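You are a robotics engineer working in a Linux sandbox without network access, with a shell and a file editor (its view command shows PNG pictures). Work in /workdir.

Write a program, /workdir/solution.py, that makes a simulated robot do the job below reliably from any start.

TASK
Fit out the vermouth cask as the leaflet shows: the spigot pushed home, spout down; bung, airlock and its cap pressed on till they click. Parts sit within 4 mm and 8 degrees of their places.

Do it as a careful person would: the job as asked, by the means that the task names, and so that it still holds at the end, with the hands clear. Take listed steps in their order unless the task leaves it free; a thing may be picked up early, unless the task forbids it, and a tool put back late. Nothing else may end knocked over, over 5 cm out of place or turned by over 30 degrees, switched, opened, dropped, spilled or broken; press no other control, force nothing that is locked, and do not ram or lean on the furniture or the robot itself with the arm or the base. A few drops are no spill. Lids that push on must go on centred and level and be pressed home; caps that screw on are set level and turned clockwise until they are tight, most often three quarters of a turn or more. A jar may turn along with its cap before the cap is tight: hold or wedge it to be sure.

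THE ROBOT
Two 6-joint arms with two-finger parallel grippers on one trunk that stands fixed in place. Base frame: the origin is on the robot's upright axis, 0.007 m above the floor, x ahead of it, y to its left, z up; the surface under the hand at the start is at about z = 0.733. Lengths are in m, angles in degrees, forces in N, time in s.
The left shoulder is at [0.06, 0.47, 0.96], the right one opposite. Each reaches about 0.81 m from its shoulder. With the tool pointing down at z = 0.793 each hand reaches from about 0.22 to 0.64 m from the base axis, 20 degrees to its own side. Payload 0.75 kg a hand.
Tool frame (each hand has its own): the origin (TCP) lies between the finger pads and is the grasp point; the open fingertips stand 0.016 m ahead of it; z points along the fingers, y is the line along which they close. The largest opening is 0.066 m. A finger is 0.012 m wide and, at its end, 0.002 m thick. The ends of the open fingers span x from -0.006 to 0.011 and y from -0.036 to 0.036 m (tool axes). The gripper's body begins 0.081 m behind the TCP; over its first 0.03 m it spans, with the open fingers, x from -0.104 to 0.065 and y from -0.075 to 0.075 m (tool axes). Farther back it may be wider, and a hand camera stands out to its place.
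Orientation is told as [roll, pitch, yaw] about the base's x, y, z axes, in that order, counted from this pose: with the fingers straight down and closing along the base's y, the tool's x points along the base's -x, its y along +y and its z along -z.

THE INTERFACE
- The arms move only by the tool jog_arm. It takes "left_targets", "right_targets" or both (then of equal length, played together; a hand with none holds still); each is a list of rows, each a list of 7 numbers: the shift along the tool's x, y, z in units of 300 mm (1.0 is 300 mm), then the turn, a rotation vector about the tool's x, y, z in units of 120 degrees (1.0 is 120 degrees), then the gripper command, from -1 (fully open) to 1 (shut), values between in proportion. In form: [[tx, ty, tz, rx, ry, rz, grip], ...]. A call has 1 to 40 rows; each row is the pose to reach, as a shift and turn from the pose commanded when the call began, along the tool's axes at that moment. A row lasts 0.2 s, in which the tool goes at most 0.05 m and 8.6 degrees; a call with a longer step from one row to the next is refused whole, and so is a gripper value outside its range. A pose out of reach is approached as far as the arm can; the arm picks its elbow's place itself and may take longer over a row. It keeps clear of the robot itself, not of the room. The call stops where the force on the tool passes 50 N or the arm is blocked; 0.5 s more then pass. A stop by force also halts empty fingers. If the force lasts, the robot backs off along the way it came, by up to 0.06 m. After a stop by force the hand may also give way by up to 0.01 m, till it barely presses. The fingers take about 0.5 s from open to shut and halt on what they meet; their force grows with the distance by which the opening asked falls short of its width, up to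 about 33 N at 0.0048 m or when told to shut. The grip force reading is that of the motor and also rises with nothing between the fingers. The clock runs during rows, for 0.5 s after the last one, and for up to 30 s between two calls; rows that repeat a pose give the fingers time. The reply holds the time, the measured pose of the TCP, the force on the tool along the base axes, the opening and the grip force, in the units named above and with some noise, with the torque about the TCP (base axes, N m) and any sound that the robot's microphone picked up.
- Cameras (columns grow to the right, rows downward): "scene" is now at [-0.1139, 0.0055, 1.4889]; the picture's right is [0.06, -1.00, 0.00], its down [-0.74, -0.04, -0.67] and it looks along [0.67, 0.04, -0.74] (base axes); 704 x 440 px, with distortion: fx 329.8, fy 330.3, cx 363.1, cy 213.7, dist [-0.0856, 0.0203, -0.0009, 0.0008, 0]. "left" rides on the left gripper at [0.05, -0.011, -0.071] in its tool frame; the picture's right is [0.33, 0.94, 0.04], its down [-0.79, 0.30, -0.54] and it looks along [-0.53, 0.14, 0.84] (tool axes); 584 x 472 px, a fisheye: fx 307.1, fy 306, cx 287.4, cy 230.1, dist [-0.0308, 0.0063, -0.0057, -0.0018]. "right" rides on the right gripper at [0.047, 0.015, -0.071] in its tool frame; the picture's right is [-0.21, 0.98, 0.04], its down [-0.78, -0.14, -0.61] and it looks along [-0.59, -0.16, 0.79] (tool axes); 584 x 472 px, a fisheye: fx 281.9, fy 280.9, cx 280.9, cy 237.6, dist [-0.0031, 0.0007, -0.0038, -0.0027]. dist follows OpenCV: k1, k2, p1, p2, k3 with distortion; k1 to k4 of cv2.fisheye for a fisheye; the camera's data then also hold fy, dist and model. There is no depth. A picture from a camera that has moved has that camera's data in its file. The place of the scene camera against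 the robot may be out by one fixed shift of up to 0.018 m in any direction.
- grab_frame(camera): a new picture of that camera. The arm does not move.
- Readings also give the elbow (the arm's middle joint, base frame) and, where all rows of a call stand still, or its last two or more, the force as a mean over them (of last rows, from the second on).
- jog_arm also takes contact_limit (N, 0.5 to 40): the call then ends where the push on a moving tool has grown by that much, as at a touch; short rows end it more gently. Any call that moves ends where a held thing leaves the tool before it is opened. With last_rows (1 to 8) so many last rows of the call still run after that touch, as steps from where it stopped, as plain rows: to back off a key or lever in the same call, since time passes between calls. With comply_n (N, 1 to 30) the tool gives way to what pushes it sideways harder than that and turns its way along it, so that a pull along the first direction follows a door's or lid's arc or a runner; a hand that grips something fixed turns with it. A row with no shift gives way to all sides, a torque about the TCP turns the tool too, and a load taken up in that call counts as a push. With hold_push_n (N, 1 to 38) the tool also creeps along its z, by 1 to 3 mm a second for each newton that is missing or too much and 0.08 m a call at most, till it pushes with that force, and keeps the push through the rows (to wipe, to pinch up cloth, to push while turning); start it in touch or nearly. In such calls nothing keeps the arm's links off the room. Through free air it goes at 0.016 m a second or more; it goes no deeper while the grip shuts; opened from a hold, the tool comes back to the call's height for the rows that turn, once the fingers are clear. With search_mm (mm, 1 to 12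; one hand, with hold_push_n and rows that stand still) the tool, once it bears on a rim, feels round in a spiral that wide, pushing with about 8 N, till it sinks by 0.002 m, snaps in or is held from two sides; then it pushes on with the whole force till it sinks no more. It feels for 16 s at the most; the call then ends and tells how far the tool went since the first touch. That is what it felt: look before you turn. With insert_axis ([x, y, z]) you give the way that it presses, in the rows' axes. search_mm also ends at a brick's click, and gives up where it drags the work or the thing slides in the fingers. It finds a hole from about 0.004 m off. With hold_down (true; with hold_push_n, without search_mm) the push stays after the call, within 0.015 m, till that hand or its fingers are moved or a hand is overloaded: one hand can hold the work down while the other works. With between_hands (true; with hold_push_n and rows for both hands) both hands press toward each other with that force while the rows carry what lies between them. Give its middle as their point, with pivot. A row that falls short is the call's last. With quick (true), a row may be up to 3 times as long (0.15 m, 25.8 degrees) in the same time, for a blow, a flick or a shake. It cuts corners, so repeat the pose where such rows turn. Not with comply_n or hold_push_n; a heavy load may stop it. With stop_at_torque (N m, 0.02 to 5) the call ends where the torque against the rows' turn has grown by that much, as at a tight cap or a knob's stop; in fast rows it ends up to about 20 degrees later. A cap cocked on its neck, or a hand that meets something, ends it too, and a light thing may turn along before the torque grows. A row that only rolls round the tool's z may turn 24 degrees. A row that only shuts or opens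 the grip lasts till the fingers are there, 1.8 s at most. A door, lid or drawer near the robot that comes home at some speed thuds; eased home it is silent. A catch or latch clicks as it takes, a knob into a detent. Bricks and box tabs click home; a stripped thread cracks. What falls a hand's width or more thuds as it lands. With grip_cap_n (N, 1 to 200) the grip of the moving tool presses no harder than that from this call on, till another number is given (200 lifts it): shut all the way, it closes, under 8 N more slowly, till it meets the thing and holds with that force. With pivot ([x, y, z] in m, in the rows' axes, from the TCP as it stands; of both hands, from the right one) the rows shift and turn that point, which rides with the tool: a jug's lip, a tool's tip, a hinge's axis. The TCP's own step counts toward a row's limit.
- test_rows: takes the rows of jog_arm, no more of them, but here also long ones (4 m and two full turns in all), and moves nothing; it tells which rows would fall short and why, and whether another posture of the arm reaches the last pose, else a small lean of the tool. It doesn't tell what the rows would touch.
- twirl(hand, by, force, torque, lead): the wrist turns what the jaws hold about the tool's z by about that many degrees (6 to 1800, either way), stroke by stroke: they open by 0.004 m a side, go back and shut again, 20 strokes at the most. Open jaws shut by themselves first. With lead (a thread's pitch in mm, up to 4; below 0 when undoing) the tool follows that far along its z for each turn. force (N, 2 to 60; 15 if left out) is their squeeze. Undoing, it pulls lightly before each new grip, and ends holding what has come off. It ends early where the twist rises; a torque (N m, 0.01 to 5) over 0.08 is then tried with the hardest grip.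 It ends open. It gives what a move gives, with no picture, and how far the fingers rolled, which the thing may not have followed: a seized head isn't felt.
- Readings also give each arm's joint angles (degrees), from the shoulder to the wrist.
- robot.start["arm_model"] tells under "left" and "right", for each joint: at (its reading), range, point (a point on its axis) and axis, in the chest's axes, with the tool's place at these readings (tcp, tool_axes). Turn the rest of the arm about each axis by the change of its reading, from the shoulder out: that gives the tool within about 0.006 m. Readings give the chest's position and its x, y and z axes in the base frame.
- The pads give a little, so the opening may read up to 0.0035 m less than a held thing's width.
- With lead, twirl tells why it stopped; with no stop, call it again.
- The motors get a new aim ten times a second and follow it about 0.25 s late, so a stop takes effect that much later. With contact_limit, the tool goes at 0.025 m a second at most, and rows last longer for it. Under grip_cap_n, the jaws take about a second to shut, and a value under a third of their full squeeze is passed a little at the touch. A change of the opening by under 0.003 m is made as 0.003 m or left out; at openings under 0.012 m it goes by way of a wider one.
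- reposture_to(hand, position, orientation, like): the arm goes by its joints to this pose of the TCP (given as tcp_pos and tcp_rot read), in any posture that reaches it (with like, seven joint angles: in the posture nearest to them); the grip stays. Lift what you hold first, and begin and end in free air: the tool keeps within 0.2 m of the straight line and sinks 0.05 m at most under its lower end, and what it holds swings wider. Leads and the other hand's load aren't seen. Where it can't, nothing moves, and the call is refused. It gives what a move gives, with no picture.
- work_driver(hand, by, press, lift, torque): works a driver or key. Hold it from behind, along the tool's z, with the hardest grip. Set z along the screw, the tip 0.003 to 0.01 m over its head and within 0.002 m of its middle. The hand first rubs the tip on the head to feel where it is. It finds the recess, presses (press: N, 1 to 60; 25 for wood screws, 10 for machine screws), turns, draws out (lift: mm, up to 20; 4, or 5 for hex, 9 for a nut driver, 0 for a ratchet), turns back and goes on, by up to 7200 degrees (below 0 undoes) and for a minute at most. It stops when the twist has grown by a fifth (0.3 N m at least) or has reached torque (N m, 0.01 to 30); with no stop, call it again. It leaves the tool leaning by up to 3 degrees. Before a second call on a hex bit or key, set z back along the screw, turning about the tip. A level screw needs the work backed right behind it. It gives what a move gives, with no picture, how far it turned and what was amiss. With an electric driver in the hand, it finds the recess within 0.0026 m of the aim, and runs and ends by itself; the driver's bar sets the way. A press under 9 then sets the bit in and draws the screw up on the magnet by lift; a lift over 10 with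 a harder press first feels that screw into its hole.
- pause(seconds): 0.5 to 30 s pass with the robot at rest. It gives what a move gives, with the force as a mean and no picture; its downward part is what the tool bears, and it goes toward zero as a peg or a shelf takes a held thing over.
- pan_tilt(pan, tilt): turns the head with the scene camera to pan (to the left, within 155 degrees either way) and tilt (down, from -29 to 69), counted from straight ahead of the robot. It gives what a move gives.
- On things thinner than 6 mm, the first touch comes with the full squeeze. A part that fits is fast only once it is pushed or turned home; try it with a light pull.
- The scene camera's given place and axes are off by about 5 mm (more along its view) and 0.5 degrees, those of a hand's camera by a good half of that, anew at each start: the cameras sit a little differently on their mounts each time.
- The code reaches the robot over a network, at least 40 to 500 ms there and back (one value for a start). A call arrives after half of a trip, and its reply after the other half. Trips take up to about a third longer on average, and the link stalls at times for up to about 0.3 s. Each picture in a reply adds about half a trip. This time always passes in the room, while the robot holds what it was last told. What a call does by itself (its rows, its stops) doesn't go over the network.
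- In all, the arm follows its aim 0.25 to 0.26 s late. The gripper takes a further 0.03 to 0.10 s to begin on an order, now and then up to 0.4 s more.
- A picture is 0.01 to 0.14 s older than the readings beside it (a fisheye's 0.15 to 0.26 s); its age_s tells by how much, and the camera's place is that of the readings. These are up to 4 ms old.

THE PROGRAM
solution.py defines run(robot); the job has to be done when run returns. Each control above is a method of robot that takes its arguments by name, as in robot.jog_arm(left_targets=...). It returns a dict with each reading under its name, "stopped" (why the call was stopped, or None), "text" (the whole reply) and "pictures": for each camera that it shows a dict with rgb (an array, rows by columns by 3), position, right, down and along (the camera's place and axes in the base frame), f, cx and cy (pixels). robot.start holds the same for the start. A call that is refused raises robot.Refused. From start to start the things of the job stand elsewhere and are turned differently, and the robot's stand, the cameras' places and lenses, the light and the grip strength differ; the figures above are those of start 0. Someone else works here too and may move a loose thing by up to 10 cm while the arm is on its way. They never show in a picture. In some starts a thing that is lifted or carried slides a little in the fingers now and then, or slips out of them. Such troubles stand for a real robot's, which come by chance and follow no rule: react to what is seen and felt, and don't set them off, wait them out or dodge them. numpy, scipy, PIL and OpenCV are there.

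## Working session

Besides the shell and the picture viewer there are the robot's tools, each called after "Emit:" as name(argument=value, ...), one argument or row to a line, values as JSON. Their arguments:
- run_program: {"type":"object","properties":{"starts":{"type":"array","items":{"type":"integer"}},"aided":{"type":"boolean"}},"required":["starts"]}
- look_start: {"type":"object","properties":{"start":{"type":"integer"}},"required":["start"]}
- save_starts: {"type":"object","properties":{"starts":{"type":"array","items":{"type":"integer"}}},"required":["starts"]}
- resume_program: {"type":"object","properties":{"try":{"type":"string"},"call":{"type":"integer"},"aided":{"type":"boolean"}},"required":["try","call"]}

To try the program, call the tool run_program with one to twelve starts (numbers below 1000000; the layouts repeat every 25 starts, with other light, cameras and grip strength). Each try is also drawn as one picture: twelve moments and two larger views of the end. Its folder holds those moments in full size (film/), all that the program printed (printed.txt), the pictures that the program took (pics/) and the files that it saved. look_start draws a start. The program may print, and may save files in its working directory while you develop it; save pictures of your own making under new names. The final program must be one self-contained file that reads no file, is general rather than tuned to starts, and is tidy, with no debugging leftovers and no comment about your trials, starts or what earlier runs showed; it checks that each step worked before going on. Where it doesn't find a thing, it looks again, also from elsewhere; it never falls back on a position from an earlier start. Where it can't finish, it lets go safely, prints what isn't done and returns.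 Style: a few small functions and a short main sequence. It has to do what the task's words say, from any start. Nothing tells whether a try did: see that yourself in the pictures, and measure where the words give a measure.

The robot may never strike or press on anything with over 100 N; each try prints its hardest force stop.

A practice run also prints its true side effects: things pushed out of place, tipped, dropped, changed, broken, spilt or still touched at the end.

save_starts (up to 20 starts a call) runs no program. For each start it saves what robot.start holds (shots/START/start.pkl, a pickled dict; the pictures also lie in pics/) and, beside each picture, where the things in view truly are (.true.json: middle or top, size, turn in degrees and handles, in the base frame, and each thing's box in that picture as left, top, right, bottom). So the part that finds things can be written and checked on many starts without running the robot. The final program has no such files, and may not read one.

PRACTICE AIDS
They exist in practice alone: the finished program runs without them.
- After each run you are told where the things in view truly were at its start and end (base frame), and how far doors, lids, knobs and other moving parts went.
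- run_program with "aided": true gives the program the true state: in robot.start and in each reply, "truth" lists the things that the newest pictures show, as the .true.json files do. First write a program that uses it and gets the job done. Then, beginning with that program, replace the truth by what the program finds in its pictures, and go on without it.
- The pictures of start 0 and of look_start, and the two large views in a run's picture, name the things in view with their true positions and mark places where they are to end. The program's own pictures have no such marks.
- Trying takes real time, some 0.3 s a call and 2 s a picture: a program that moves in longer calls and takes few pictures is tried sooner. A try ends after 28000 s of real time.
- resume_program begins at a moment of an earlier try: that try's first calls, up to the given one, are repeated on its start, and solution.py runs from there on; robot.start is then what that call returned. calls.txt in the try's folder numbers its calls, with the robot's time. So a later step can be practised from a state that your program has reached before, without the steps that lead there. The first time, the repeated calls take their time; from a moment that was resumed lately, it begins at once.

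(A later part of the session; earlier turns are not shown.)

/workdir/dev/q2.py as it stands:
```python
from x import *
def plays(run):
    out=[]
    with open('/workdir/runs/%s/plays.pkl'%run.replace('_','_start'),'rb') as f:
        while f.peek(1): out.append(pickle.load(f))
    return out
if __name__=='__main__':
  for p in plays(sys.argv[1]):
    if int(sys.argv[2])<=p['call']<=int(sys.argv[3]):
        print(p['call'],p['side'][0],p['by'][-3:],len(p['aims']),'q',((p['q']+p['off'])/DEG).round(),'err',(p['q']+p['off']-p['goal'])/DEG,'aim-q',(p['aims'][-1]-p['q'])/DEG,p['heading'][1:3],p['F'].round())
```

```bash
cd /workdir; cat src/40_vision.py src/45_calibration.py src/50_finding.py
```

```text
# ------------------------------------------------------------------------------ vision

class View:
    """A picture from a hand camera."""

    def __init__(self, arm, picture):
        self.arm, self.picture, self.stated = arm, picture, camera_pose(picture)
        self.reading, self.width = arm.reading, arm.width
        self.locate()

    def camera_for(self, errors):
        """Where the camera was, given errors of the arm's base, its joints and the camera's mount."""
        base, joints, mount = np.moveaxis(errors, -2, 0)
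        tool = chain(pose(self.arm.shoulder) @ nudge(base), self.reading + joints)[-1]
        return tool @ inv(self.arm.stated_at(self.reading)) @ self.stated @ nudge(mount)

    def locate(self):
        """Work out from the arm's calibration where the camera and the fingers were."""
        self.camera = self.camera_for(self.arm.errors)
        self.eye, self.tool = self.camera[:3, 3], self.camera @ inv(self.arm.mount)
        self.screens = [Thing('finger', shape, self.tool @ pose(side * self.width / 2 * Y))
                        for side, shape in FINGERS.items()]

    def bend(self, angles):
        return np.polyval([*self.picture['dist'][::-1], 1], np.minimum(angles ** 2, 1.7))

    def project(self, points):
        x, y, z = np.moveaxis(apply(inv(self.camera), points), -1, 0)
        off_axis, lens = np.hypot(x, y) + 1e-9, self.picture
        angles = np.arctan2(off_axis, z)
        stretch = angles * self.bend(angles) / off_axis
        return np.stack([lens['cx'] + lens['f'] * stretch * x, lens['cy'] + lens['fy'] * stretch * y], -1)

    def rays(self, pixels):
        """Directions, in the camera's axes, in which pixels look."""
        lens = self.picture
        flat = (pixels - [lens['cx'], lens['cy']]) / [lens['f'], lens['fy']]
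        angles = bent = norm(flat, axis=1, keepdims=True)
        for _ in range(10):
            angles = bent / self.bend(angles)
        return np.c_[np.sin(angles) * unit(flat), np.cos(angles)]

    def sees(self, points, screens=(), margin=1.5):
        """Which points are in the picture, and behind neither the fingers nor the screens."""
        half = np.array(self.picture['rgb'].shape[1::-1]) / 2
        spread = np.abs(self.project(points) - half)
        seen = (spread < half - 4).all(1) & (norm(spread, axis=1) < .82 * norm(half))
        for thing in (*self.screens, *screens):
            seen[seen] = ~thing.hides(self.eye, points[seen], margin)
        return seen


def sample(image, pixels):
    """Values of an image at a two-dimensional array of pixels."""
    return cv2.remap(image, pixels.astype(np.float32), None, cv2.INTER_LINEAR, borderMode=cv2.BORDER_REPLICATE)


SCAN = np.arange(-16, 17)
WIDE, ROUGH, FINE = [(4, 8), (3, 6), (2, 6)], [(1.2, 8), (.9, 5)], [(.5, 3), (0, 2)]


def scan_edges(thing, view, screens, axes, grain=0):
    """Contrast across the thing's expected edges, and how these move with its pose and scale."""
    points, along = thing.outline(view.eye)
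    seen = view.sees(points, [other for other in screens if other.name not in (thing.name, 'table')])
    if seen.sum() < 8:
        return np.zeros((0, len(SCAN))), np.zeros((0, 7))
    points, along = points[seen], along[seen]
    pixels = view.project(points)
    slope = (view.project(points[:, None] + .1 * np.eye(3)) - pixels[:, None]) * 10
    stride = max(1, grain * view.picture['f'] / norm(points - view.eye, axis=1).mean())
    tangent = stride * unit(np.einsum('ni,nij->nj', along, slope))
    normal = tangent[:, ::-1] * [1, -1]
    line = pixels[:, None] + SCAN[:, None] * normal[:, None]
    image = cv2.GaussianBlur(view.picture['rgb'], (0, 0), .5 * stride - .4).astype(np.float32)
    strip = np.array([sample(image, line + aside * tangent[:, None]) for aside in (-1.5, 0, 1.5)])
    across = norm(np.gradient(strip.mean(0), axis=1), axis=2)
    aslant = norm(strip[2] - strip[0], axis=2) / 3
    contrast = across ** 3 / (across ** 2 + (2 * aslant) ** 2 + 1e-3) / (3 + .03 * strip.mean((0, 2, 3))[:, None])
    push, lever = np.einsum('nij,nj->ni', slope, normal) / stride ** 2, points - axes[:3, 3]
    return contrast, np.c_[push @ axes[:3, :3], np.cross(lever, push) @ axes[:3, :3], ((points - thing.pose[:3, 3]) * push).sum(1)]


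def pick_edges(contrast, expected, window):
    """Place (in pixels) and weight of the likeliest edge on each scan line."""
    before, here, after = contrast[:, :-2], contrast[:, 1:-1], contrast[:, 2:]
    places = SCAN[1:-1] + np.clip((after - before) / (4 * here - 2 * (before + after) + 1e-6), -.5, .5)
    likely = here ** 2 / (1 + here ** 2) * (here >= np.maximum(before, after))
    likely = likely / (1 + ((places.T - expected).T / window) ** 2) ** 2
    best = np.arange(len(here)), (likely * here ** .25).argmax(1)
    return places[best], likely[best]


def fit(thing, views, screens, freedom, axes=None, passes=ROUGH + FINE):
    """Move a thing onto the edges in the views; returns the share of its outline that is met.

    freedom is how far it may be off: shifts and turns (degrees) in the given axes, then scale."""
    axes = pose(thing.pose[:3, 3]) if axes is None else axes
    doubt = np.resize([*freedom, 0], 7) * [1, 1, 1, DEG, DEG, DEG, 1] + 1e-7
    total = np.zeros(7)
    for grain, window in passes:
        contrast, slope = map(np.concatenate, zip(*[scan_edges(thing, view, screens, axes, grain) for view in views]))
        step = np.zeros(7)
        for _ in range(4):
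            places, weights = pick_edges(contrast, slope @ step, window)
            weighted = slope.T * weights / (3 * window ** 2)
            step = np.linalg.solve(weighted @ slope + np.diag(doubt ** -2), weighted @ places - total / doubt ** 2)
        total += step
        thing.pose = axes @ nudge(step[:6]) @ inv(axes) @ thing.pose
        thing.scale *= 1 + step[6]
    return weights.sum() / (len(weights) + 12)


def search(thing, views, screens, freedom, axes=None, tries=10):
    """Fit a thing from its expected pose and from others around that; returns the best share met, and its pose."""
    axes = pose(thing.middle) if axes is None else axes
    doubt, options = np.multiply(freedom, [1, 1, 1, DEG, DEG, DEG]) + 1e-7, []
    for index in range(tries):
        option = replace(thing, pose=axes @ nudge(DICE.normal(0, doubt) * (index > 1)) @ inv(axes) @ thing.pose)
        met = fit(option, views, screens, freedom, axes, ROUGH + FINE if index else FINE * 2)
        option.pose = nearest_alike(option.pose, thing)
        surprise = norm(twist(inv(axes) @ option.pose @ inv(thing.pose) @ axes) / (doubt + 1e-3))
        options.append((met - .015 * surprise, met, option.pose))
    return max(options, key=lambda option: option[0])[1:]


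def unless_clearly(usual, unusual):
    """The result of the usual search, unless that of the other is clearly better."""
    return usual if usual[0] > .85 * unusual[0] else unusual


# ------------------------------------------------------------------------- calibration

ARM_DOUBT = np.repeat([3, .3 * DEG, .5 * DEG, 3 * DEG, 3, .4 * DEG], 3)


def landmarks(view):
    """Camera rays and descriptors of the picture's distinctive spots."""
    grey = cv2.cvtColor(view.picture['rgb'], cv2.COLOR_RGB2GRAY)
    spots, marks = cv2.SIFT_create(1500, contrastThreshold=.015).detectAndCompute(grey, None)
    rays = view.rays(np.array([spot.pt for spot in spots]) - .25)
    seen = view.sees(apply(view.camera, 300 * rays), margin=2.5)
    return rays[seen], np.sqrt(marks / marks.sum(1, keepdims=True))[seen]


def pair_up(views, spots, tolerance):
    """Indices of the spots that look alike in two views and whose rays about meet."""
    ours, theirs = (rays @ view.camera[:3, :3].T for view, (rays, _) in zip(views, spots))
    baseline = unit(views[1].eye - views[0].eye)
    parallax = np.arccos(theirs @ baseline) - np.arccos(ours @ baseline)[:, None]
    meeting = (np.abs(unit(np.cross(baseline, ours)) @ theirs.T) < tolerance) & (-tolerance < parallax) & (parallax < 1)
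    alike = spots[0][1] @ spots[1][1].T * meeting
    second, best = np.partition(alike, -2, axis=1)[:, -2:].T
    partner = alike.argmax(1)
    good = np.flatnonzero((best >= alike.max(0)[partner]) & (1 - best < np.minimum(.08, .5 * (1 - second))))
    return np.c_[good, partner[good]]


def track(views, tolerance):
    """Sightings of the spots that several views share: view number, spot number and ray."""
    spots = [landmarks(view) for view in views]
    starts = np.cumsum([0] + [len(rays) for rays, _ in spots])
    links = np.concatenate([pair_up((views[a], views[b]), (spots[a], spots[b]), tolerance) + starts[[a, b]]
                            for a, b in combinations(range(len(views)), 2)])
    graph = sparse.coo_matrix((np.ones(len(links)), links.T), shape=(starts[-1],) * 2)
    labels = sparse.csgraph.connected_components(graph, directed=False)[1]
    kept = np.bincount(labels)[labels] > 1
    return (np.repeat(np.arange(len(views)), np.diff(starts))[kept], np.unique(labels[kept], return_inverse=True)[1],
            np.concatenate([rays for rays, _ in spots])[kept])


def blocks(matrices, columns):
    return sparse.bsr_matrix((matrices, columns, np.arange(len(columns) + 1))).tocsr()


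def triangulate(views, sightings, window):
    """For each sighting: the eye, the ray, the way from the eye to the spot, and a weight."""
    seer, spot, rays = sightings
    cameras = np.array([view.camera for view in views])[seer]
    eyes, rays = cameras[:, :3, 3], np.einsum('nij,nj->ni', cameras[:, :3, :3], rays)
    across = np.eye(3) - rays[:, :, None] * rays[:, None]
    weights, ranges = np.ones(len(rays)), np.full(len(rays), 1500.)
    for _ in range(4):
        pull = (across + 1e-6 * np.eye(3)) * ((weights / ranges) ** 2)[:, None, None]
        firmness, moment = np.zeros((spot.max() + 1, 3, 3)), np.zeros((spot.max() + 1, 3, 1))
        np.add.at(firmness, spot, pull)
        np.add.at(moment, spot, pull @ (eyes + rays * ranges[:, None])[..., None])
        ways = np.linalg.solve(firmness, moment)[spot, :, 0] - eyes
        ranges = norm(ways, axis=1)
        misses = norm(unit(ways) - rays, axis=1)
        used, weights = weights, 1 / (1 + (misses / window) ** 2 + (120 / ranges) ** 6)
    return eyes, rays, ways, used


def sighting_equations(views, sightings, slopes, window):
    """Normal equations, in the arms' errors, for making the rays to each spot meet."""
    eyes, rays, ways, weights = triangulate(views, sightings, window)
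    (seer, spot, _), ranges, used = sightings, norm(ways, axis=1), 2 * weights / window
    lean = (np.eye(3) - unit(ways)[:, :, None] * unit(ways)[:, None]) * (used / ranges)[:, None, None]
    by_camera = np.concatenate([-lean, lean @ skew(eyes) + skew(rays) * used[:, None, None]], 2)
    by_error = (by_camera @ slopes[seer]).reshape(3 * len(rays), -1)
    by_error = np.c_[by_error, ((rays - unit(ways)) * used[:, None]).ravel()]
    firmness = np.tile(1e-9 * np.eye(3), (spot.max() + 1, 1, 1))
    np.add.at(firmness, spot, lean @ lean)
    shared = blocks(lean, spot).T @ by_error
    return by_error.T @ by_error - shared.T @ (blocks(inv(firmness), np.arange(len(firmness))) @ shared)


def edge_equations(views, thing, screens, slopes, window):
    """Normal equations, in the arms' errors, for meeting the edges of a thing that stands level."""
    system = np.diag(np.r_[np.array([50, 50, 50, 1e-6, 1e-6, .1, .1]) ** -2, np.zeros(slopes.shape[2] + 1)])
    for view, slope in zip(views, slopes):
        contrast, by_thing = scan_edges(thing, view, screens, np.eye(4))
        places, weights = pick_edges(contrast, 0, window)
        rows = np.c_[by_thing, -by_thing[:, :6] @ slope, places]
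        system += rows.T * weights @ rows / 2
    return system[7:, 7:] - system[7:, :7] @ np.linalg.solve(system[:7, :7], system[:7, 7:])


def calibrate(arms, views, windows, things=()):
    """Find the arms' errors from spots in the room and the edges of known things; returns the spots."""
    sightings, count = track(views, 2 * windows[0]), len(ARM_DOUBT)
    for window in windows:
        slopes = np.zeros((len(views), 6, 2 * count))
        for view, slope in zip(views, slopes):
            varied = view.camera_for(view.arm.errors + 1e-6 * np.eye(count).reshape(count, -1, 6))
            slope[:, arms.index(view.arm) * count + np.arange(count)] = twist(varied @ inv(view.camera)).T * 1e6
        system = sighting_equations(views, sightings, slopes, window)
        system += sum(edge_equations(views, thing, things, slopes, 600 * window) for thing in things)
        errors, trust = np.ravel([arm.errors for arm in arms]), np.tile(ARM_DOUBT, 2) ** -2
        step = np.linalg.solve(system[:-1, :-1] + np.diag(trust), system[:-1, -1] - trust * errors)
        for arm, change in zip(arms, step.reshape(2, -1, 6)):
            arm.errors += change
        for view in views:
            view.locate()
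        for thing in things:
            fit(thing, views, things, (5, 5, 5, 0, 0, 1, .01), passes=FINE[:1])
    eyes, _, ways, weights = triangulate(views, sightings, window)
    return (eyes + ways)[weights > .8]


# ----------------------------------------------------------------------- finding things

CELL, LEVELS, CORNER = 3, 19, np.array([130, -580, 0])
PLAN = CORNER + CELL * np.moveaxis(np.mgrid[:222, :414, :1], 0, -1)[:, :, 0]
COLOURS = {  # red less green, green less blue, and red, as shares of the table's grey: means, then spreads
    'table': ((0, 0, 1), (.015, .02, .12)),
    'shade': ((.02, .03, .7), (.025, .035, .2)),
    'wood': ((.16, .23, 1.25), (.07, .1, .22)),
    'dark': ((.14, .09, .5), (.045, .06, .22)),
    'red': ((.47, .19, 1.05), (.15, .12, .3)),
    'yellow': ((.16, .55, 1.15), (.08, .18, .25)),
    'blue': ((-.26, -.36, .43), (.1, .13, .25)),
    'clear': ((-.09, .01, 1.05), (.035, .045, .18)),
}


def commonest(pixels):
    pixels = DICE.choice(pixels, 500)
    traits = np.log(pixels) @ [[1, 0, .1], [-1, 1, 0], [0, -1, 0]]
    alike = norm(traits[:, None] - traits, axis=2) < .03
    return np.median(pixels[alike[alike.sum(1).argmax()]], axis=0)


def colour_shares(plan):
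    """For each pixel of a picture scaled to the table's grey, the likelihood of each colour, and of any but grey."""
    traits = plan @ np.float32([[1, 0, 1], [-1, 1, 0], [0, -1, 0]])
    odds = np.stack([(1 + (((traits - mean) / spread) ** 2).sum(-1) / 8) ** -5.5 / spread.prod()
                     for mean, spread in np.float32(list(COLOURS.values()))], -1)
    return np.dstack([odds, odds[..., 2:].sum(-1)]) / odds.sum(-1, keepdims=True)


class Chart:
    """How well the views agree on each colour, for the cells of the space just above the table."""

    def __init__(self, views, level, screens):
        self.corner = CORNER + level * Z
        sums = np.zeros((LEVELS, *PLAN.shape[:2], len(COLOURS) + 2), np.float32)
        for view in views:
            coarse = PLAN[1::3, 1::3] + level * Z
            seen = view.sees(coarse.reshape(-1, 3), screens, 2).reshape(coarse.shape[:2]).repeat(3, 0).repeat(3, 1)
            plan = sample(view.picture['rgb'], view.project(PLAN + level * Z)) + np.float32(3)
            core = seen & (np.abs(PLAN - [400, 60, 0]) < [190, 370, 1]).all(-1)
            if core.sum() < 2000:
                continue
            votes = np.log(.06 + colour_shares(plan / commonest(plan[core])))
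            votes = np.dstack([votes, np.ones_like(plan[..., 0])]) * seen[..., None]
            row, column, height = (view.eye - self.corner) / CELL
            for index in range(LEVELS):
                towards_eye = cv2.getRotationMatrix2D((column, row), 0, 1 - index / height)
                sums[index] += cv2.warpAffine(votes, towards_eye, PLAN.shape[1::-1])
        self.cells = {colour: np.exp((sums[..., index] - .8) / (sums[..., -1] + .3)).transpose(1, 2, 0)
                      for index, colour in enumerate([*COLOURS, 'any'])}

    def at(self, colour, points):
        index = np.clip(np.rint((points - self.corner) / CELL).astype(int), 0, np.array(self.cells[colour].shape) - 1)
        return self.cells[colour][tuple(np.moveaxis(index, -1, 0))]

    def erase(self, thing):
        near = norm((PLAN - thing.middle)[..., :2], axis=-1) < 1.1 * thing.shape.radius + 10
        outside = thing.distance(PLAN[near][:, None] + np.outer(self.corner[2] + CELL * np.arange(LEVELS), Z), 5) > 4
        for cells in self.cells.values():
            cells[near] *= outside

    def guesses(self, thing, cells, stance, count):
        """The poses in which the thing, in this stance, best fills a blob in the cells."""
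        inside, reach = apply(stance, thing.shape.inside * thing.scale) / CELL, int(thing.shape.radius * thing.scale / CELL) + 4
        flat = cells @ np.histogram(inside[:, 2], np.arange(LEVELS + 1) - .5, density=True)[0].astype(np.float32)
        turns, fills = spin(Z, np.linspace(0, 2 * np.pi, 2 * reach, endpoint=False)), []
        for turn in turns:
            body = np.histogram2d(*apply(turn, inside).T[:2], np.arange(-reach, reach + 2) - .5)[0]
            ring = ndimage.maximum_filter(body > 0, 7) ^ ndimage.binary_dilation(body)
            fills.append(cv2.filter2D(flat, -1, body / body.sum() - ring / ring.sum()))
        fills, found = np.array(fills), []
        for _ in range(count):
            turn, row, column = np.unravel_index(fills.argmax(), fills.shape)
            near = norm(PLAN - PLAN[row, column], axis=2) < thing.shape.radius
            for way in (turn, turn - reach):
                place = PLAN[near][fills[way, near].argmax()] + self.corner * Z
                found.append(pose(place) @ turns[way] @ stance)
            fills[:, near] = -1
        return found


def stances(thing, slack=.01):
    """Poses that lay a thing over the origin, on each of the faces on which it can rest."""
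    alike, found = thing.shape.alike, []
    corners = (thing.shape.corners - thing.shape.inside.mean(0) * [len(alike) == 1, 0, 1]) * thing.scale
    normals, offsets = np.hsplit(ConvexHull(corners).equations, [3])
    stable = (normals @ (-normals * offsets).T + offsets).max(0) < slack
    for down in normals[stable][np.argsort(-offsets[stable, 0])]:
        if all((apply(alike, -down) @ other[2, :3]).max() < .94 for other in found):
            turn = pose(turn=Rotation.align_vectors([-Z, X], [down, (3, 2, 1)], [1, 1e-6])[0].as_rotvec())
            laid = apply(turn, thing.shape.corners * thing.scale)
            found.append(pose(-laid.min(0) - np.ptp(laid, axis=0) * [.5, .5, 0]) @ turn)
    return found


def best_views(thing, views, screens, count=5):
    """The views that show most of a thing, largest and least washed out."""
    points = thing.place(thing.shape.inside[:20])

    def merit(view):
        darkness = 255 - sample(view.picture['rgb'], view.project(points[None])).min(2).mean()
        return view.sees(points, screens).mean() * min(darkness, 30) / norm(view.eye - thing.middle)

    return sorted(views, key=merit)[-count:]


def find_leaflet(spots, views, cask):
    """The leaflet is the leaning plane that holds most of the landmarks."""
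    level = cask.pose[2, 3]
    spots = spots[(np.abs(spots - [650, 100, level + 150]) < [400, 700, 140]).all(1) & (cask.distance(spots) > 10)]
    turns = pose(level * Z) @ spin(Z, np.arange(-180, 0) * DEG)
    across, back, up = np.moveaxis(apply(inv(turns), spots), -1, 0)
    feet = back - up * np.tan(30 * DEG)
    counts = np.array([np.histogram(row, np.arange(0, 1200, 8))[0] for row in feet])
    turn, foot = np.unravel_index(counts.argmax(), counts.shape)
    middle = np.percentile(across[turn, feet[turn] // 8 == foot], [2, 98]).mean()
    options = [Thing('leaflet', LEAFLET, turns[turn] @ pose((middle + aside, 8 * foot + 6, 0))) for aside in (-40, 0, 40)]
    return max(options, key=lambda leaflet: fit(leaflet, views, [cask], (50, 50, 0, 0, 0, 2, .1), passes=WIDE + ROUGH + FINE))


def find_cask(views):
    """The cask is found by the brown patch of its board on the table, and then by its outline."""
    board, chart = Thing('board', Shape(BOARD), np.eye(4)), Chart(views, 740, [PLATFORM])
    brown = chart.cells['dark'] + chart.cells['red'] > chart.cells['table'] + chart.cells['shade'] + .05
    grey = np.cumsum(chart.cells['table'][..., 1:2] > .3, axis=1)
    guesses = chart.guesses(board, brown & (0 < grey) & (grey < grey[:, -1:]), pose(-board.middle * X), 3)
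    options = [Thing('cask', CASK, guess) for guess in guesses]
    scores = [fit(cask, views, [PLATFORM], (20, 20, 10, 0, 0, 10, .06), passes=WIDE + ROUGH + FINE) for cask in options]
    if max(scores) < .5:
        raise Setback('the cask was not found')
    return options[np.argmax(scores)]


def search_lying(thing, views, screens, level, freedom):
    """Search for a thing on the table, where it mostly lies flat but may lean on something."""
    leaning = search(thing, views, screens, freedom)
    flat = replace(thing, pose=leaning[1])
    ups = np.concatenate([apply(flat.shape.alike, stance[2, :3]) for stance in stances(flat)]) @ flat.pose[:3, :3].T
    flat.pose = pose(flat.middle, np.cross(ups[ups[:, 2].argmax()], Z)) @ pose(-flat.middle) @ flat.pose
    flat.pose[2, 3] += level - flat.place(flat.shape.corners)[:, 2].min()
    return unless_clearly(search(flat, views, screens, (3, 3, 1, 0, 0, 3), tries=6), leaning)


def search_held(thing, view, screens):
    """Search for a thing in the hand, where it mostly stays put but may slide, swivel or roll."""
    x, _, z = thing.pose[:3, 2] @ view.tool[:3, :3]
    axes, roll = view.tool @ pose(PINCH, np.arctan2(x, z) * Y), 8 if thing.shape.turns == 1 else 1
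    return unless_clearly(search(thing, [view], screens, (1, 1.5, 1.2, 1.2, 1.5, roll ** .5), axes, 8),
                          search(thing, [view], screens, (4, 1.5, 4, 1.5, 8, roll), axes, 30))


def find(thing, colour, chart, views, screens):
    """Search for a thing wherever colour and outline speak most for it."""
    tilt = 6 * (thing.name in PARTS)
    guesses = [guess for stance, hue in product(stances(thing, 1), (colour, 'any'))
               for guess in chart.guesses(thing, chart.cells[hue], stance, 5)]

    def free_share(option):
        return np.all([other.distance(option.place(thing.shape.inside), 1) > -2 for other in screens], axis=0).mean()

    def likelihood(option):
        met = fit(option, best_views(option, views, screens), screens, (5, 5, 2.5, tilt, tilt, 15), pose(option.middle))
        return met * free_share(option) * chart.at(colour, option.place(thing.shape.inside)).mean() ** .3

    best = max((replace(thing, pose=guess) for guess in guesses), key=likelihood)
    met, best.pose = search_lying(best, best_views(best, views, screens), screens, chart.corner[2], (3, 3, 2, tilt, tilt, 6))
    return met * free_share(best), best.pose
```

```bash
cd /workdir; cat src/60_planning.py; cat dev/build.sh dev/tail.py
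```

```text
# ---------------------------------------------------------------------------- planning

FINGER_BALLS = np.concatenate([np.linspace(tip, base, 9) for tip, base in [
    ((-.5, 1, 15.5, 1), (-17, 10, -33, 7)), ((6, 1, 15.5, 1), (21, 10, -33, 7)), ((2.5, 1, 15.5, 1), (2, 17, -35, 13))]]
    + [box((-9, 14), [16], (-45, -62), [15])])
HAND_BALLS = np.r_[FINGER_BALLS, FINGER_BALLS * [1, -1, 1, 1],
                   box((-8, 6), range(-60, 61, 15), [-86], [15]), box((-19, 17), (-72, 72), (-94, -77), [4]),
                   box([-96], (-10, 10), [-107], [16]), box([-77], (-10, 10), [-116], [16]),
                   [(-52, 0, -123, 15), (-20, 3, -115, 24), (0, 3, -115, 24), (0, 0, -150, 36), (0, 0, -180, 30), (0, 0, -200, 32)]]
JAW_TRAVEL = np.outer(np.sign(HAND_BALLS[:, 1]) * (HAND_BALLS[:, 2] > -70), Y / 2)
FOREARM_BALLS = box([0], [0], range(0, 300, 30), [34])
PITCHES = np.arange(-130, 131, 10) * DEG
BACK_OFF, LIFT, PLAY = 45, 35, 16


def hand_balls(widths):
    return HAND_BALLS[:, :3] + np.multiply.outer(np.minimum(widths, OPEN), JAW_TRAVEL)


def clearance(arm, joints, widths, things, load=np.zeros((0, 3))):
    """For each posture, the least gap between the things and the hand, its camera, its load or the forearm."""
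    frames = chain(arm.base, joints)
    centres = np.concatenate([apply(frames[5], hand_balls(widths)), apply(frames[5], [apply(arm.mount, -11 * Z), *load]),
                              apply(frames[2], FOREARM_BALLS[:, :3])], -2)
    radii = np.r_[HAND_BALLS[:, 3], 14, np.zeros(len(load)), FOREARM_BALLS[:, 3]]
    return np.min([(thing.distance(centres, 70) - radii).min(-1) for thing in things], axis=0)


def rate(arm, tools, widths, things):
    """Cost and postures of short runs of tool poses (stations x runs), with the jaws' widths."""
    options = arm.postures(np.array(tools))
    margins = np.minimum(options - JOINT_RANGE[0], JOINT_RANGE[1] - options)
    strain = np.exp(-np.abs(margins) / (8 * DEG)).sum(3) + 2 * np.exp(-(options[..., 4] / (14 * DEG)) ** 2)
    swing = np.abs(np.diff(options, axis=1)).max((1, 3), initial=0)
    costs = np.where((margins > 0).all((1, 3)) & (swing < 1), strain.max(1) + swing ** 2, np.inf)
    postures = np.where((costs[0] <= costs[1])[:, None], *np.nan_to_num(options))
    costs = costs.min(0)
    for joints, width in zip(postures, np.broadcast_to(widths, postures.shape[:2])):
        fine = np.isfinite(costs)
        if fine.any():
            gaps = clearance(arm, joints[fine], width[fine], things)
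            costs[fine] += np.where(gaps > .5, 2.5 / (np.abs(gaps) + .5), np.inf)
    return costs, postures


def arch(arm, ends, shifts):
    """A smooth way between two postures, drawn towards the places that lie so far off their own."""
    options = np.nan_to_num(arm.postures(pose(shifts) @ arm.tool_at(ends)) - ends)
    pulls = np.clip(ends + options[norm(options, axis=2).argmin(0), [0, 1]].clip(-1, 1), *JOINT_RANGE)
    knots = np.array([ends[0], *pulls.repeat(2, 0), ends[1]])[:, None]
    share = np.linspace(0, 1, int(np.abs(np.diff(knots, axis=0)).sum(0).max() / (5 * DEG)) + 5)[:, None]
    while len(knots) > 1:
        knots = knots[:-1] + np.diff(knots, axis=0) * (share - .1 * np.sin(2 * np.pi * share))
    return knots[0]


def route(arm, goal, things):
    """A clear way through joint space: straight if it can be, else arched as little as needed."""
    ends = np.array([arm.joints, goal])
    load = apply(arm.grasp, arm.load.shape.corners[::3] * arm.load.scale) if arm.load else []
    room = clearance(arm, ends, arm.width, things, load)
    for ample, height in product((18, 10, 5), np.linspace(0, 350, 150)):
        path = arch(arm, ends, height * DICE.normal(Z, .4, (2, 3)))
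        dense = ndimage.zoom(path, (2.5, 1), order=1, mode='nearest')
        places = arm.tool_at(dense)[:, :3, 3]
        needed = np.minimum(ample, (room - 3 + .1 * norm(places[:, None] - places[[0, -1]], axis=2)).min(1))
        if (clearance(arm, dense, arm.width, things, load) > needed).all():
            return path[1:]
    raise Setback(f'no clear way for the {arm.side} arm')


def grasps(scene, thing, turn=0, lean=0, shallow=0):
    """Tool poses in a thing's frame that pinch it across its axis, with their widths and costs.

    Thin holds cost more where the fingers hide them from the camera, as do holds like those that have failed."""
    ways = [(azimuth + turn * (sides is AROUND), height * thing.scale, width * thing.scale, pitch + lean)
            for azimuth, (height, width, sides), pitch in product(AROUND, HOLDS[thing.name], PITCHES) if azimuth in sides]
    azimuths, heights, widths, pitches = np.transpose(ways)
    tools = pose(np.outer(heights, Z)) @ spin(Z, azimuths) @ spin(Y, pitches) @ FINGERS_DOWN @ pose(-PINCH - shallow * Z)
    gaps = (thing.distance(apply(thing.pose @ tools, hand_balls(widths + 5))) - HAND_BALLS[:, 3]).min(1)
    distrust = sum(1.5 * np.exp(-norm((tools[:, 2] - tool[2]) * [2, 2, 2, .1], axis=1) ** 2)
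                   for other, tool in scene.letdowns if other is thing)
    return tools, widths, np.where(gaps > 2, (widths < 12) * np.exp(.3 + pitches / (25 * DEG)) + shallow / 4 + distrust, np.inf)


@dataclass
class Stop:
    """Ways for one arm to hold a part at one place; indexing picks one of them."""
    arm: Arm
    place: np.ndarray
    cost: np.ndarray
    tool: np.ndarray        # in the part's frame
    width: np.ndarray
    backed_off: np.ndarray  # the posture with the open hand clear of the part
    lifted: np.ndarray      # the posture with the part clear of the place

    def __getitem__(self, index):
        return Stop(self.arm, self.place, *(ways[index] for ways in list(vars(self).values())[2:]))


def rate_stop(arm, thing, family, places, things, pressed=False):
    """Rate the grasps on a part that is taken or left at the first of the places, and moved by the others."""
    tools, widths, costs = family
    held = np.array(places)[:, None] @ tools
    tilt = np.arccos(np.clip(-held[..., 2, 2].max(0), -1, 1))
    fine, postures = np.isfinite(costs) & (tilt < 95 * DEG), np.zeros((len(places) + 3, len(tools), 6))
    looking_up = np.maximum(0, -held[0, :, 2, 0])
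    costs = np.where(fine, costs + tilt ** 2 + looking_up * (1 + 2 * pressed * looking_up), np.inf)
    approach = [held[0, fine] @ pose(-back * Z) for back in (BACK_OFF, BACK_OFF / 2, 0)]
    jaws = [widths[fine] + PLAY] * 3 + [widths[fine]] * len(places)
    extra, postures[:, fine] = rate(arm, [*approach, *held[:, fine]], jaws, things)
    costs[fine] += extra + pressed * np.exp((58 - postures[2, fine, 2] / DEG) / 12)
    count = len(tools) // min(thing.shape.turns, len(AROUND))
    best = costs.reshape(-1, count).argmin(0) * count + np.arange(count)
    return Stop(arm, places[0], costs, tools, widths, postures[0], postures[-1])[best]


def lifting(place, way=LIFT * Z):
    return pose(np.outer([0, .5, 1], way)) @ place


def ease_of_taking(scene, thing, tries=30):
    """The least cost of taking a loose part, and the grasps for it; in a tight spot, odd ones are tried too."""
    options, places = [], lifting(thing.pose)
    while len(options) < tries and all(cost > 6 for cost, _ in options):
        family = grasps(scene, thing, *DICE.uniform(0, [15 * DEG, 10 * DEG, 6]) * bool(options))
        options.append((min(rate_stop(arm, thing, family, places, scene.around(thing)).cost.min() for arm in scene.arms), family))
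    return min(options, key=lambda option: option[0])


def table_places(scene, thing):
    """For each of a part's stances, its usual one first, poses in which it could be set down."""
    for stance in sorted(stances(thing), key=lambda stance: round(abs(stance[2, 2] - PARTS[thing.name].stands))):
        yaws = [0] if thing.shape.turns == ROUND and abs(stance[2, 2]) > .99 else AROUND[::4]
        yield [pose(spot, yaw * Z) @ stance for spot, yaw in product(scene.free_spots(thing), yaws)]


def plan_carry(scene, thing):
    """Start and end of the first leg on the easiest way to the seat, and whether that leg gets there.

    A part that is not round may go in askew, to be turned afterwards."""
    part, family, seat = PARTS[thing.name], ease_of_taking(scene, thing)[1], scene.seat(thing)
    nodes, tolls = [], []

    def add(places, toll, pressed=False):
        nodes.append([rate_stop(arm, thing, family, places, scene.around(thing), pressed) for arm in scene.arms])
        tolls.append(toll)

    add(lifting(thing.pose), 0)
    rolls = [0] if thing.shape.turns == ROUND else np.arange(-90, 91, 15) * DEG
    for roll in rolls:
        add(lifting(seat @ spin(Z, roll), (part.depth + 15) * seat[:3, 2]), 2 * bool(roll) + 2 * abs(roll), part.snaps)
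    for places in [[], *table_places(scene, thing)]:
        for place in places:
            add(lifting(place), 4)
        costs = np.array([np.r_[left.cost, right.cost] for left, right in nodes])
        legs = np.array([(costs + row).min(1) + tolls for row in costs])
        totals, previous = sparse.csgraph.dijkstra(legs, indices=0, return_predecessors=True)
        goal = end = 1 + totals[1:1 + len(rolls)].argmin()
        if totals[goal] < (np.inf if places else 11):
            while previous[end]:
                end = previous[end]
            return *easiest(zip(nodes[0], nodes[end]))[1:], end == goal
    raise Setback(f'no hand can take the {thing.name} to its seat')


def easiest(legs):
    """Cost, start and end of the easiest of some legs, each a pair of stops, with its best grasp."""
    options = [(np.inf, None, None)]
    for start, end in legs:
        grasp = (start.cost + end.cost).argmin()
        options.append((start.cost[grasp] + end.cost[grasp], start[grasp], end[grasp]))
    return min(options, key=lambda option: option[0])


def plan_aside(scene, thing, later):
    """Start and end of a leg to a place on the table that is in the open now and in the later scene."""
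    family, things = ease_of_taking(scene, thing)[1], scene.around(thing)
    starts = [rate_stop(arm, thing, family, lifting(thing.pose), things) for arm in scene.arms]
    cost, *leg = easiest((start, rate_stop(start.arm, thing, family, lifting(place), things + later.around(thing)))
                         for start, place in product(starts, next(table_places(later, thing))))
    if cost == np.inf:
        raise Setback(f'no hand can set the {thing.name} aside')
    return leg


def plan_shift(scene, thing, place, pressed=False):
    """Start and end of a leg that slides or turns a thing towards a place, as far as one grasp allows."""
    things, family, way = scene.around(thing), grasps(scene, thing), glide(thing.pose, nearest_alike(place, thing), 40)
    for count in range(len(way), 0, -1):
        places = [thing.pose, *way[:count]]
        cost, *leg = easiest((rate_stop(arm, thing, family, places, things, pressed),
                              rate_stop(arm, thing, family, places[::-1], things)) for arm in scene.arms)
        if cost < (25 if count > 1 else np.inf):
            return leg
    raise Setback(f'no hand can shift the {thing.name}')


#!/bin/bash
# build.sh [dev]
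cd /workdir; cat src/*.py > solution.py
[ "$1" = dev ] && cat dev/tail.py $2 >> solution.py
python3 -m py_compile solution.py && wc -l solution.py; rm -rf __pycache__


# ---- dev recorder
import pickle as _pk, time as _tm, traceback as _tb, os as _os
np.set_printoptions(precision=1,suppress=True,linewidth=220)
_LOG=open('log.txt','w',1);_ST={'n':0,'pic':0,'t':0,'ims':[],'rec':[],'sum':[]};_D=np.repeat([1,DEG],3)
def _log(*a): print('[%d %.0fs]'%(_ST['n'],_ST['t']),*a,file=_LOG)
class _Rec:
    def __init__(s,r): s.r=r;s.start=r.start;s.Refused=r.Refused
    def __getattr__(s,k):
        def f(**kw):
            _ST['n']+=1
            try: r=getattr(s.r,k)(**kw)
            except s.Refused as e: _log('REFUSED',k,e);raise
            _ST['t']=r.get('t',_ST['t']);ex=[l for l in r['text'].split('\n') if not l.startswith(('left','right','chest','head','t:','stops so far'))]
            if k=='grab_frame':
                _ST['pic']+=1
                for p in r['pictures'].values(): p['no']=_ST['pic'];p['truth']=r.get('truth')
            else:
                _ST['reply']=r
                if ex: _log('   TEXT',k,ex)
            return r
        return f
def _crop(view,t,screens,label,n=240):
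    c=t.middle;half=t.shape.radius*1.35;z=unit(c-view.eye);x=unit(np.cross(z,Z+1e-3*X));y=np.cross(z,x);g=np.linspace(-half,half,n)
    im=cv2.remap(view.picture['rgb'],view.project(c+g[None,:,None]*x+g[:,None,None]*y).astype(np.float32),None,cv2.INTER_LINEAR)[...,::-1]
    im=(255*(im/255.)**.75).astype(np.uint8).copy();P,_=t.outline(view.eye);P=P[view.sees(P,[s for s in screens if s.name!=t.name])]
    r=P-view.eye;r=r[r@z>0];r=r/(r@z)[:,None]*norm(c-view.eye)
    for u,v in (np.c_[r@x,r@y]+half)/(2*half)*(n-1):
        if 0<=u<n-1 and 0<=v<n-1: im[int(v):int(v)+2,int(u):int(u)+2]=(0,255,0)
    cv2.putText(im,label,(2,14),0,.45,(0,0,0),3);cv2.putText(im,label,(2,14),0,.45,(255,255,255),1)
    _os.makedirs('w',exist_ok=True);cv2.imwrite('w/%03d_%s.jpg'%(len(_ST['rec'])-1,t.name),im)
def _snap(S): return dict(things={k:(t.pose.copy(),t.scale) for k,t in S.things.items()},fitted=[t.name for t in S.fitted],snapped=[t.name for t in S.snapped],top=S.table_top,drawn_out=S.drawn_out,call=_ST['n'],
    arms=[{k:(v.copy() if isinstance(v,np.ndarray) else v.name if isinstance(v,Thing) else v) for k,v in vars(a).items() if k!='robot'} for a in S.arms])
def _vw(v): return dict(side=v.arm.side,reading=v.reading,width=v.width,pic={k:x for k,x in v.picture.items() if k!='rgb'})
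def _keep(S,kind,views,name=None):
    _ST['rec'].append(None)
    with open('rec.pkl','ab') as f: _pk.dump(dict(_snap(S),kind=kind,name=name,views=[_vw(v) for v in views]),f)
def _wrap(owner,name):
    def deco(g):
        f=owner[name] if isinstance(owner,dict) else getattr(owner,name)
        w=lambda *a,**k:g(f,*a,**k)
        owner.__setitem__(name,w) if isinstance(owner,dict) else setattr(owner,name,w)
    return deco
@_wrap(globals(),'search')
def _(f,*a,**k): m=f(*a,**k);_ST.setdefault('mets',[]).append(round(float(m[0]),2));return m
@_wrap(Scene,'watch')
def _(f,S,view,t,*a,**k):
    _keep(S,'watch',[view],t.name);P=t.pose.copy();_ST['mets']=[];mode='hand' if t is view.arm.load else 'seat' if S.in_seat(t) else 'table';ax=view.tool@pose(PINCH) if mode=='hand' else P
    try: return f(S,view,t,*a,**k)
    finally:
        _log('  watch#%d'%(len(_ST['rec'])-1),t.name,mode,_ST['mets'],twist(inv(ax)@t.pose@inv(P)@ax)/_D,*(['misfit',twist(inv(nearest_alike(S.seat(t),t))@t.pose)/_D] if t.name in PARTS and S.misfit(t)[0]<15 else []))
        _crop(view,t,S.around(),'%d %s %s'%(len(_ST['rec'])-1,mode,_ST['mets']))
@_wrap(Scene,'spot_cask')
def _(f,S,views):
    c=S.things['cask'];P=Q=c.pose.copy();_ST['mets']=[]
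    try: Q=f(S,views);return Q
    finally: _log('  cask',_ST['mets'],twist(inv(P)@Q)/_D)
@_wrap(Scene,'survey')
def _(f,S,*a,**k): V=f(S,*a,**k);_keep(S,'survey',V);_log('survey#%d'%(len(_ST['rec'])-1));return V
@_wrap(Scene,'take_stock')
def _(f,S,*a,**k):
    _ST['S']=S;old={n:t.middle for n,t in S.things.items()};f(S,*a,**k);_keep(S,'stock',[])
    _log('STOCK#%d'%(len(_ST['rec'])-1),*['%s %s z%.2f;'%(n,t.middle.round(),t.pose[2,2]) for n,t in S.things.items() if n not in old or norm(old[n]-t.middle)>3],'missing',[n for n in SOUGHT if n not in S.things])
def _stop(s): T=s.place@s.tool;return '%s cost %.1f tilt %.0f h %.0f w %.1f at %s q %s'%(s.arm.side,s.cost,np.arccos(-T[2,2]*.99999)/DEG,apply(s.tool,PINCH)[2],s.width,s.place[:3,3].round(),(s.lifted/DEG).round())
for _n in('visit','insert','set_down'):
    @_wrap(globals(),_n)
    def _(f,S,t,s,*a,n=_n):
        _keep(S,n,[],t.name);_log(n.upper()+'#%d'%(len(_ST['rec'])-1),t.name,_stop(s));_ST['sum'].append({'visit':t.name[:3]+s.arm.side[0].upper(),'insert':'>','set_down':'_'}[n]);r=f(S,t,s,*a)
        return r
@_wrap(globals(),'take')
def _(f,S,t,s): f(S,t,s);_log('  width %.1f'%s.arm.width)
def _force(a): r=_ST['reply'];return np.array(r.get(a.side+'_mean force',r[a.side+'_ft_force']))
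@_wrap(Arm,'push')
def _(f,a,force,*k):
    f(a,force,*k);S=_ST['S'];t=a.load;_log('  push %.0f'%norm(force),'F',_force(a),*([twist(inv(nearest_alike(S.seat(t),t))@t.pose)/_D] if t else []),'w %.1f'%a.width)
@_wrap(Arm,'play')
def _(f,a,aims):
    r=dict(side=a.side,aim0=a.aim.copy(),q0=a.reading.copy(),aims=np.array(aims),off=a.offset.copy(),heading=a.heading.copy(),goal=getattr(a,'goal',None),load=a.load and a.load.name,by=[x.name for x in _tb.extract_stack()[-14:-1] if x.name not in('_','<lambda>')])
    try: f(a,aims)
    finally:
        with open('plays.pkl','ab') as g: _pk.dump(dict(r,q=a.reading.copy(),F=_force(a),call=_ST['n']),g)
@_wrap(Arm,'settle')
def _(f,a,tool,*k):
    n=_ST['n'];f(a,tool,*k);_log('  settle',_ST['n']-n,twist(inv(tool)@a.tool)/_D,'F',_force(a))
def _sb(s,*a): Exception.__init__(s,*a);_log('SETBACK',*a,[x.name for x in _tb.extract_stack()[:-1] if x.name not in('_','<lambda>')][-4:],[round(b.width,1) for b in _ST['S'].arms]);_ST['sum'].append('!')
Setback.__init__=_sb
@_wrap(globals(),'run')
def _(f,robot):
    t0=_tm.time()
    try: f(_Rec(robot))
    except Exception: _log(_tb.format_exc());print(_tb.format_exc()[-600:])
    S=_ST.get('S');_keep(S,'end',[]);_log('END',' '.join(_ST['sum']),'fitted',len(S.fitted));print(' '.join(_ST['sum']),'| fitted',len(S.fitted),'| real %.0f cpu %.0f'%(_tm.time()-t0,_tm.process_time()))
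```

```bash
cd /workdir; cat dev/pr.py; python3 dev/pr.py 037 038 039 | head -80; cat dev/g.sh dev/l.sh
```

```text
# pr.py runprefix... : per press: tilt, elbow, max force, lateral drift (max, after release), true tap change afterwards
from x import *
from q2 import plays
from itertools import groupby
for d in sorted(sum([glob.glob('/workdir/runs/%s*'%p) for p in sys.argv[1:]],[])):
    R=Run(d.split('/')[-1]);S=R.at(1)[0];out=[]
    tr=[(r['call'],{NAMES.get(t['name']):t for t in v['pic']['truth'] or []}) for r in R.rec for v in r['views']]
    tr=[(c,np.r_[(np.array(T['handle']['centre'])-T['cask']['centre'])*1e3,(T['handle']['yaw']-T['cask']['yaw']+90)%180-90]) for c,T in tr if 'handle' in T and 'cask' in T]
    for isp,g in groupby(plays(R.name),lambda p:'press' in p['by']):
        if not isp: continue
        g=list(g);a=S.arms[g[0]['side']=='right'];T0=a.tool_at(g[0]['q0']+g[0]['off'])
        dr=[norm((a.tool_at(p['q']+p['off'])-T0)[:2,3]) for p in g]
        b=[x for c,x in tr if c<g[0]['call']][-1:];e=[x for c,x in tr if c>g[-1]['call']][:1]
        ch='%.0f,%.0f'%(norm((e[0]-b[0])[:3]),abs(e[0]-b[0])[3]) if b and e else '?'
        out.append('%s%s t%.0f e%.0f n%d d%.1f/%.1f (%s)'%(g[0]['load'][0],g[0]['side'][0].upper(),np.arccos(-T0[2,2])/DEG,(g[0]['q']+g[0]['off'])[2]/DEG,len(g)-1,max(dr),dr[-1],ch))
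    if out: print(R.name,' | '.join(out))
037_411 bR t50 e50 n4 d7.0/5.2 (0,0) | aL t60 e114 n4 d1.0/1.0 (0,0) | cR t50 e40 n4 d6.4/4.1 (0,0)
037_413 bL t20 e84 n4 d2.3/2.0 (0,0) | aR t87 e51 n1 d0.4/0.4 (0,0) | cL t20 e73 n3 d1.6/1.5 (0,0)
037_421 bL t10 e92 n5 d1.1/1.1 (0,0) | aR t80 e66 n2 d0.5/0.5 (0,0) | cL t11 e84 n4 d0.5/0.5 (0,0)
037_422 bR t56 e46 n4 d8.0/8.0 (2,20) | aR t90 e66 n2 d0.7/0.7 (0,0) | cL t39 e72 n5 d8.4/4.9 (0,0)
037_423 bR t51 e65 n4 d5.2/5.2 (14,42) | aR t70 e75 n2 d0.6/0.6 (0,0) | cL t40 e72 n4 d5.5/4.0 (1,1)
037_424 bL t29 e76 n5 d4.3/3.8 (1,0) | aR t60 e78 n4 d2.9/2.6 (0,0) | cR t44 e66 n4 d6.8/3.5 (1,0)
038_400 bR t38 e73 n5 d2.0/1.6 (0,0) | aR t60 e86 n5 d1.8/1.1 (0,0) | cR t39 e66 n4 d1.4/1.1 (0,0)
038_401 bR t30 e72 n5 d1.0/0.7 (0,0) | aR t89 e103 n2 d0.4/0.4 (0,0) | cL t39 e73 n5 d2.7/2.7 (1,0)
038_403 bL t24 e81 n5 d0.5/0.5 (0,0) | aR t91 e52 n3 d0.5/0.5 (0,0) | cL t40 e88 n4 d1.2/0.9 (0,0)
038_404 bR t40 e58 n5 d1.3/1.0 (0,0) | aR t76 e87 n2 d0.3/0.3 (0,0) | cL t11 e78 n3 d0.4/0.3 (0,0)
038_405 bR t40 e60 n4 d2.0/1.7 (1,0) | aR t71 e82 n4 d2.1/1.9 (0,0) | cL t40 e102 n3 d1.7/1.7 (0,0)
038_406 bR t40 e53 n4 d1.3/1.2 (0,0) | aR t70 e77 n2 d0.7/0.3 (0,0) | cL t20 e73 n3 d0.5/0.5 (0,0)
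039_407 bR t40 e58 n5 d3.6/2.8 (0,0) | bL t10 e79 n6 d1.6/1.6 (0,0) | bL t11 e79 n5 d0.8/0.6 (0,0) | aR t69 e81 n2 d0.6/0.6 (0,0) | cL t32 e92 n6 d2.7/2.3 (0,0)
039_408 bL t10 e81 n5 d0.8/0.3 (0,0) | aL t50 e111 n5 d0.9/0.8 (0,1) | cL t21 e81 n4 d1.2/1.0 (0,0)
039_409 bL t21 e78 n3 d0.5/0.4 (1,0) | aL t91 e111 n2 d0.8/0.7 (0,0) | cL t30 e80 n4 d1.1/1.0 (0,0)
039_410 bL t30 e68 n5 d0.9/0.6 (1,0) | aR t90 e67 n5 d0.6/0.3 (0,0) | cL t40 e70 n4 d1.3/1.3 (0,0)
039_414 bR t16 e65 n4 d1.0/0.6 (0,0) | aR t70 e107 n3 d0.9/0.7 (0,0) | cR t30 e73 n1 d0.9/0.8 (0,0)
039_419 bR t31 e71 n5 d1.7/1.4 (0,0) | aR t89 e110 n4 d1.0/1.0 (1,0) | cR t41 e75 n2 d1.9/1.8 (1,0)
#!/bin/bash
# g.sh run grep-args... : compact grep in a log
f=/workdir/runs/${1/_/_start}/log.txt; shift
grep "$@" $f | sed 's/  */ /g; s/\[ /[/g; s/ \]/]/g; s/^\[\([0-9]*\) [0-9]*s\]/\1/; s/-0\.\([] ]\)/0\1/g; s/\([0-9]\)\.\([] ]\)/\1\2/g; s/\([[ -]\)0\./\1./g; s/watch//' | cut -c1-${W:-130}
#!/bin/bash
# l.sh run from_call to_call [grep -v pattern]
f=$(ls /workdir/runs/${1/_/_start}/log.txt)
awk -v a=$2 -v b=$3 '/^\[/{n=substr($1,2)+0; if(n>=a&&n<=b){$2="";$1=n;print}}' $f | grep -v "${4:-zzzz}" | sed 's/  */ /g; s/\[ /[/g; s/ \]/]/g; s/-0\. /0 /g; s/\([0-9]\)\.\([] ]\)/\1\2/g; s/\([[ -]\)0\./\1./g' | cut -c1-${W:-170}
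```

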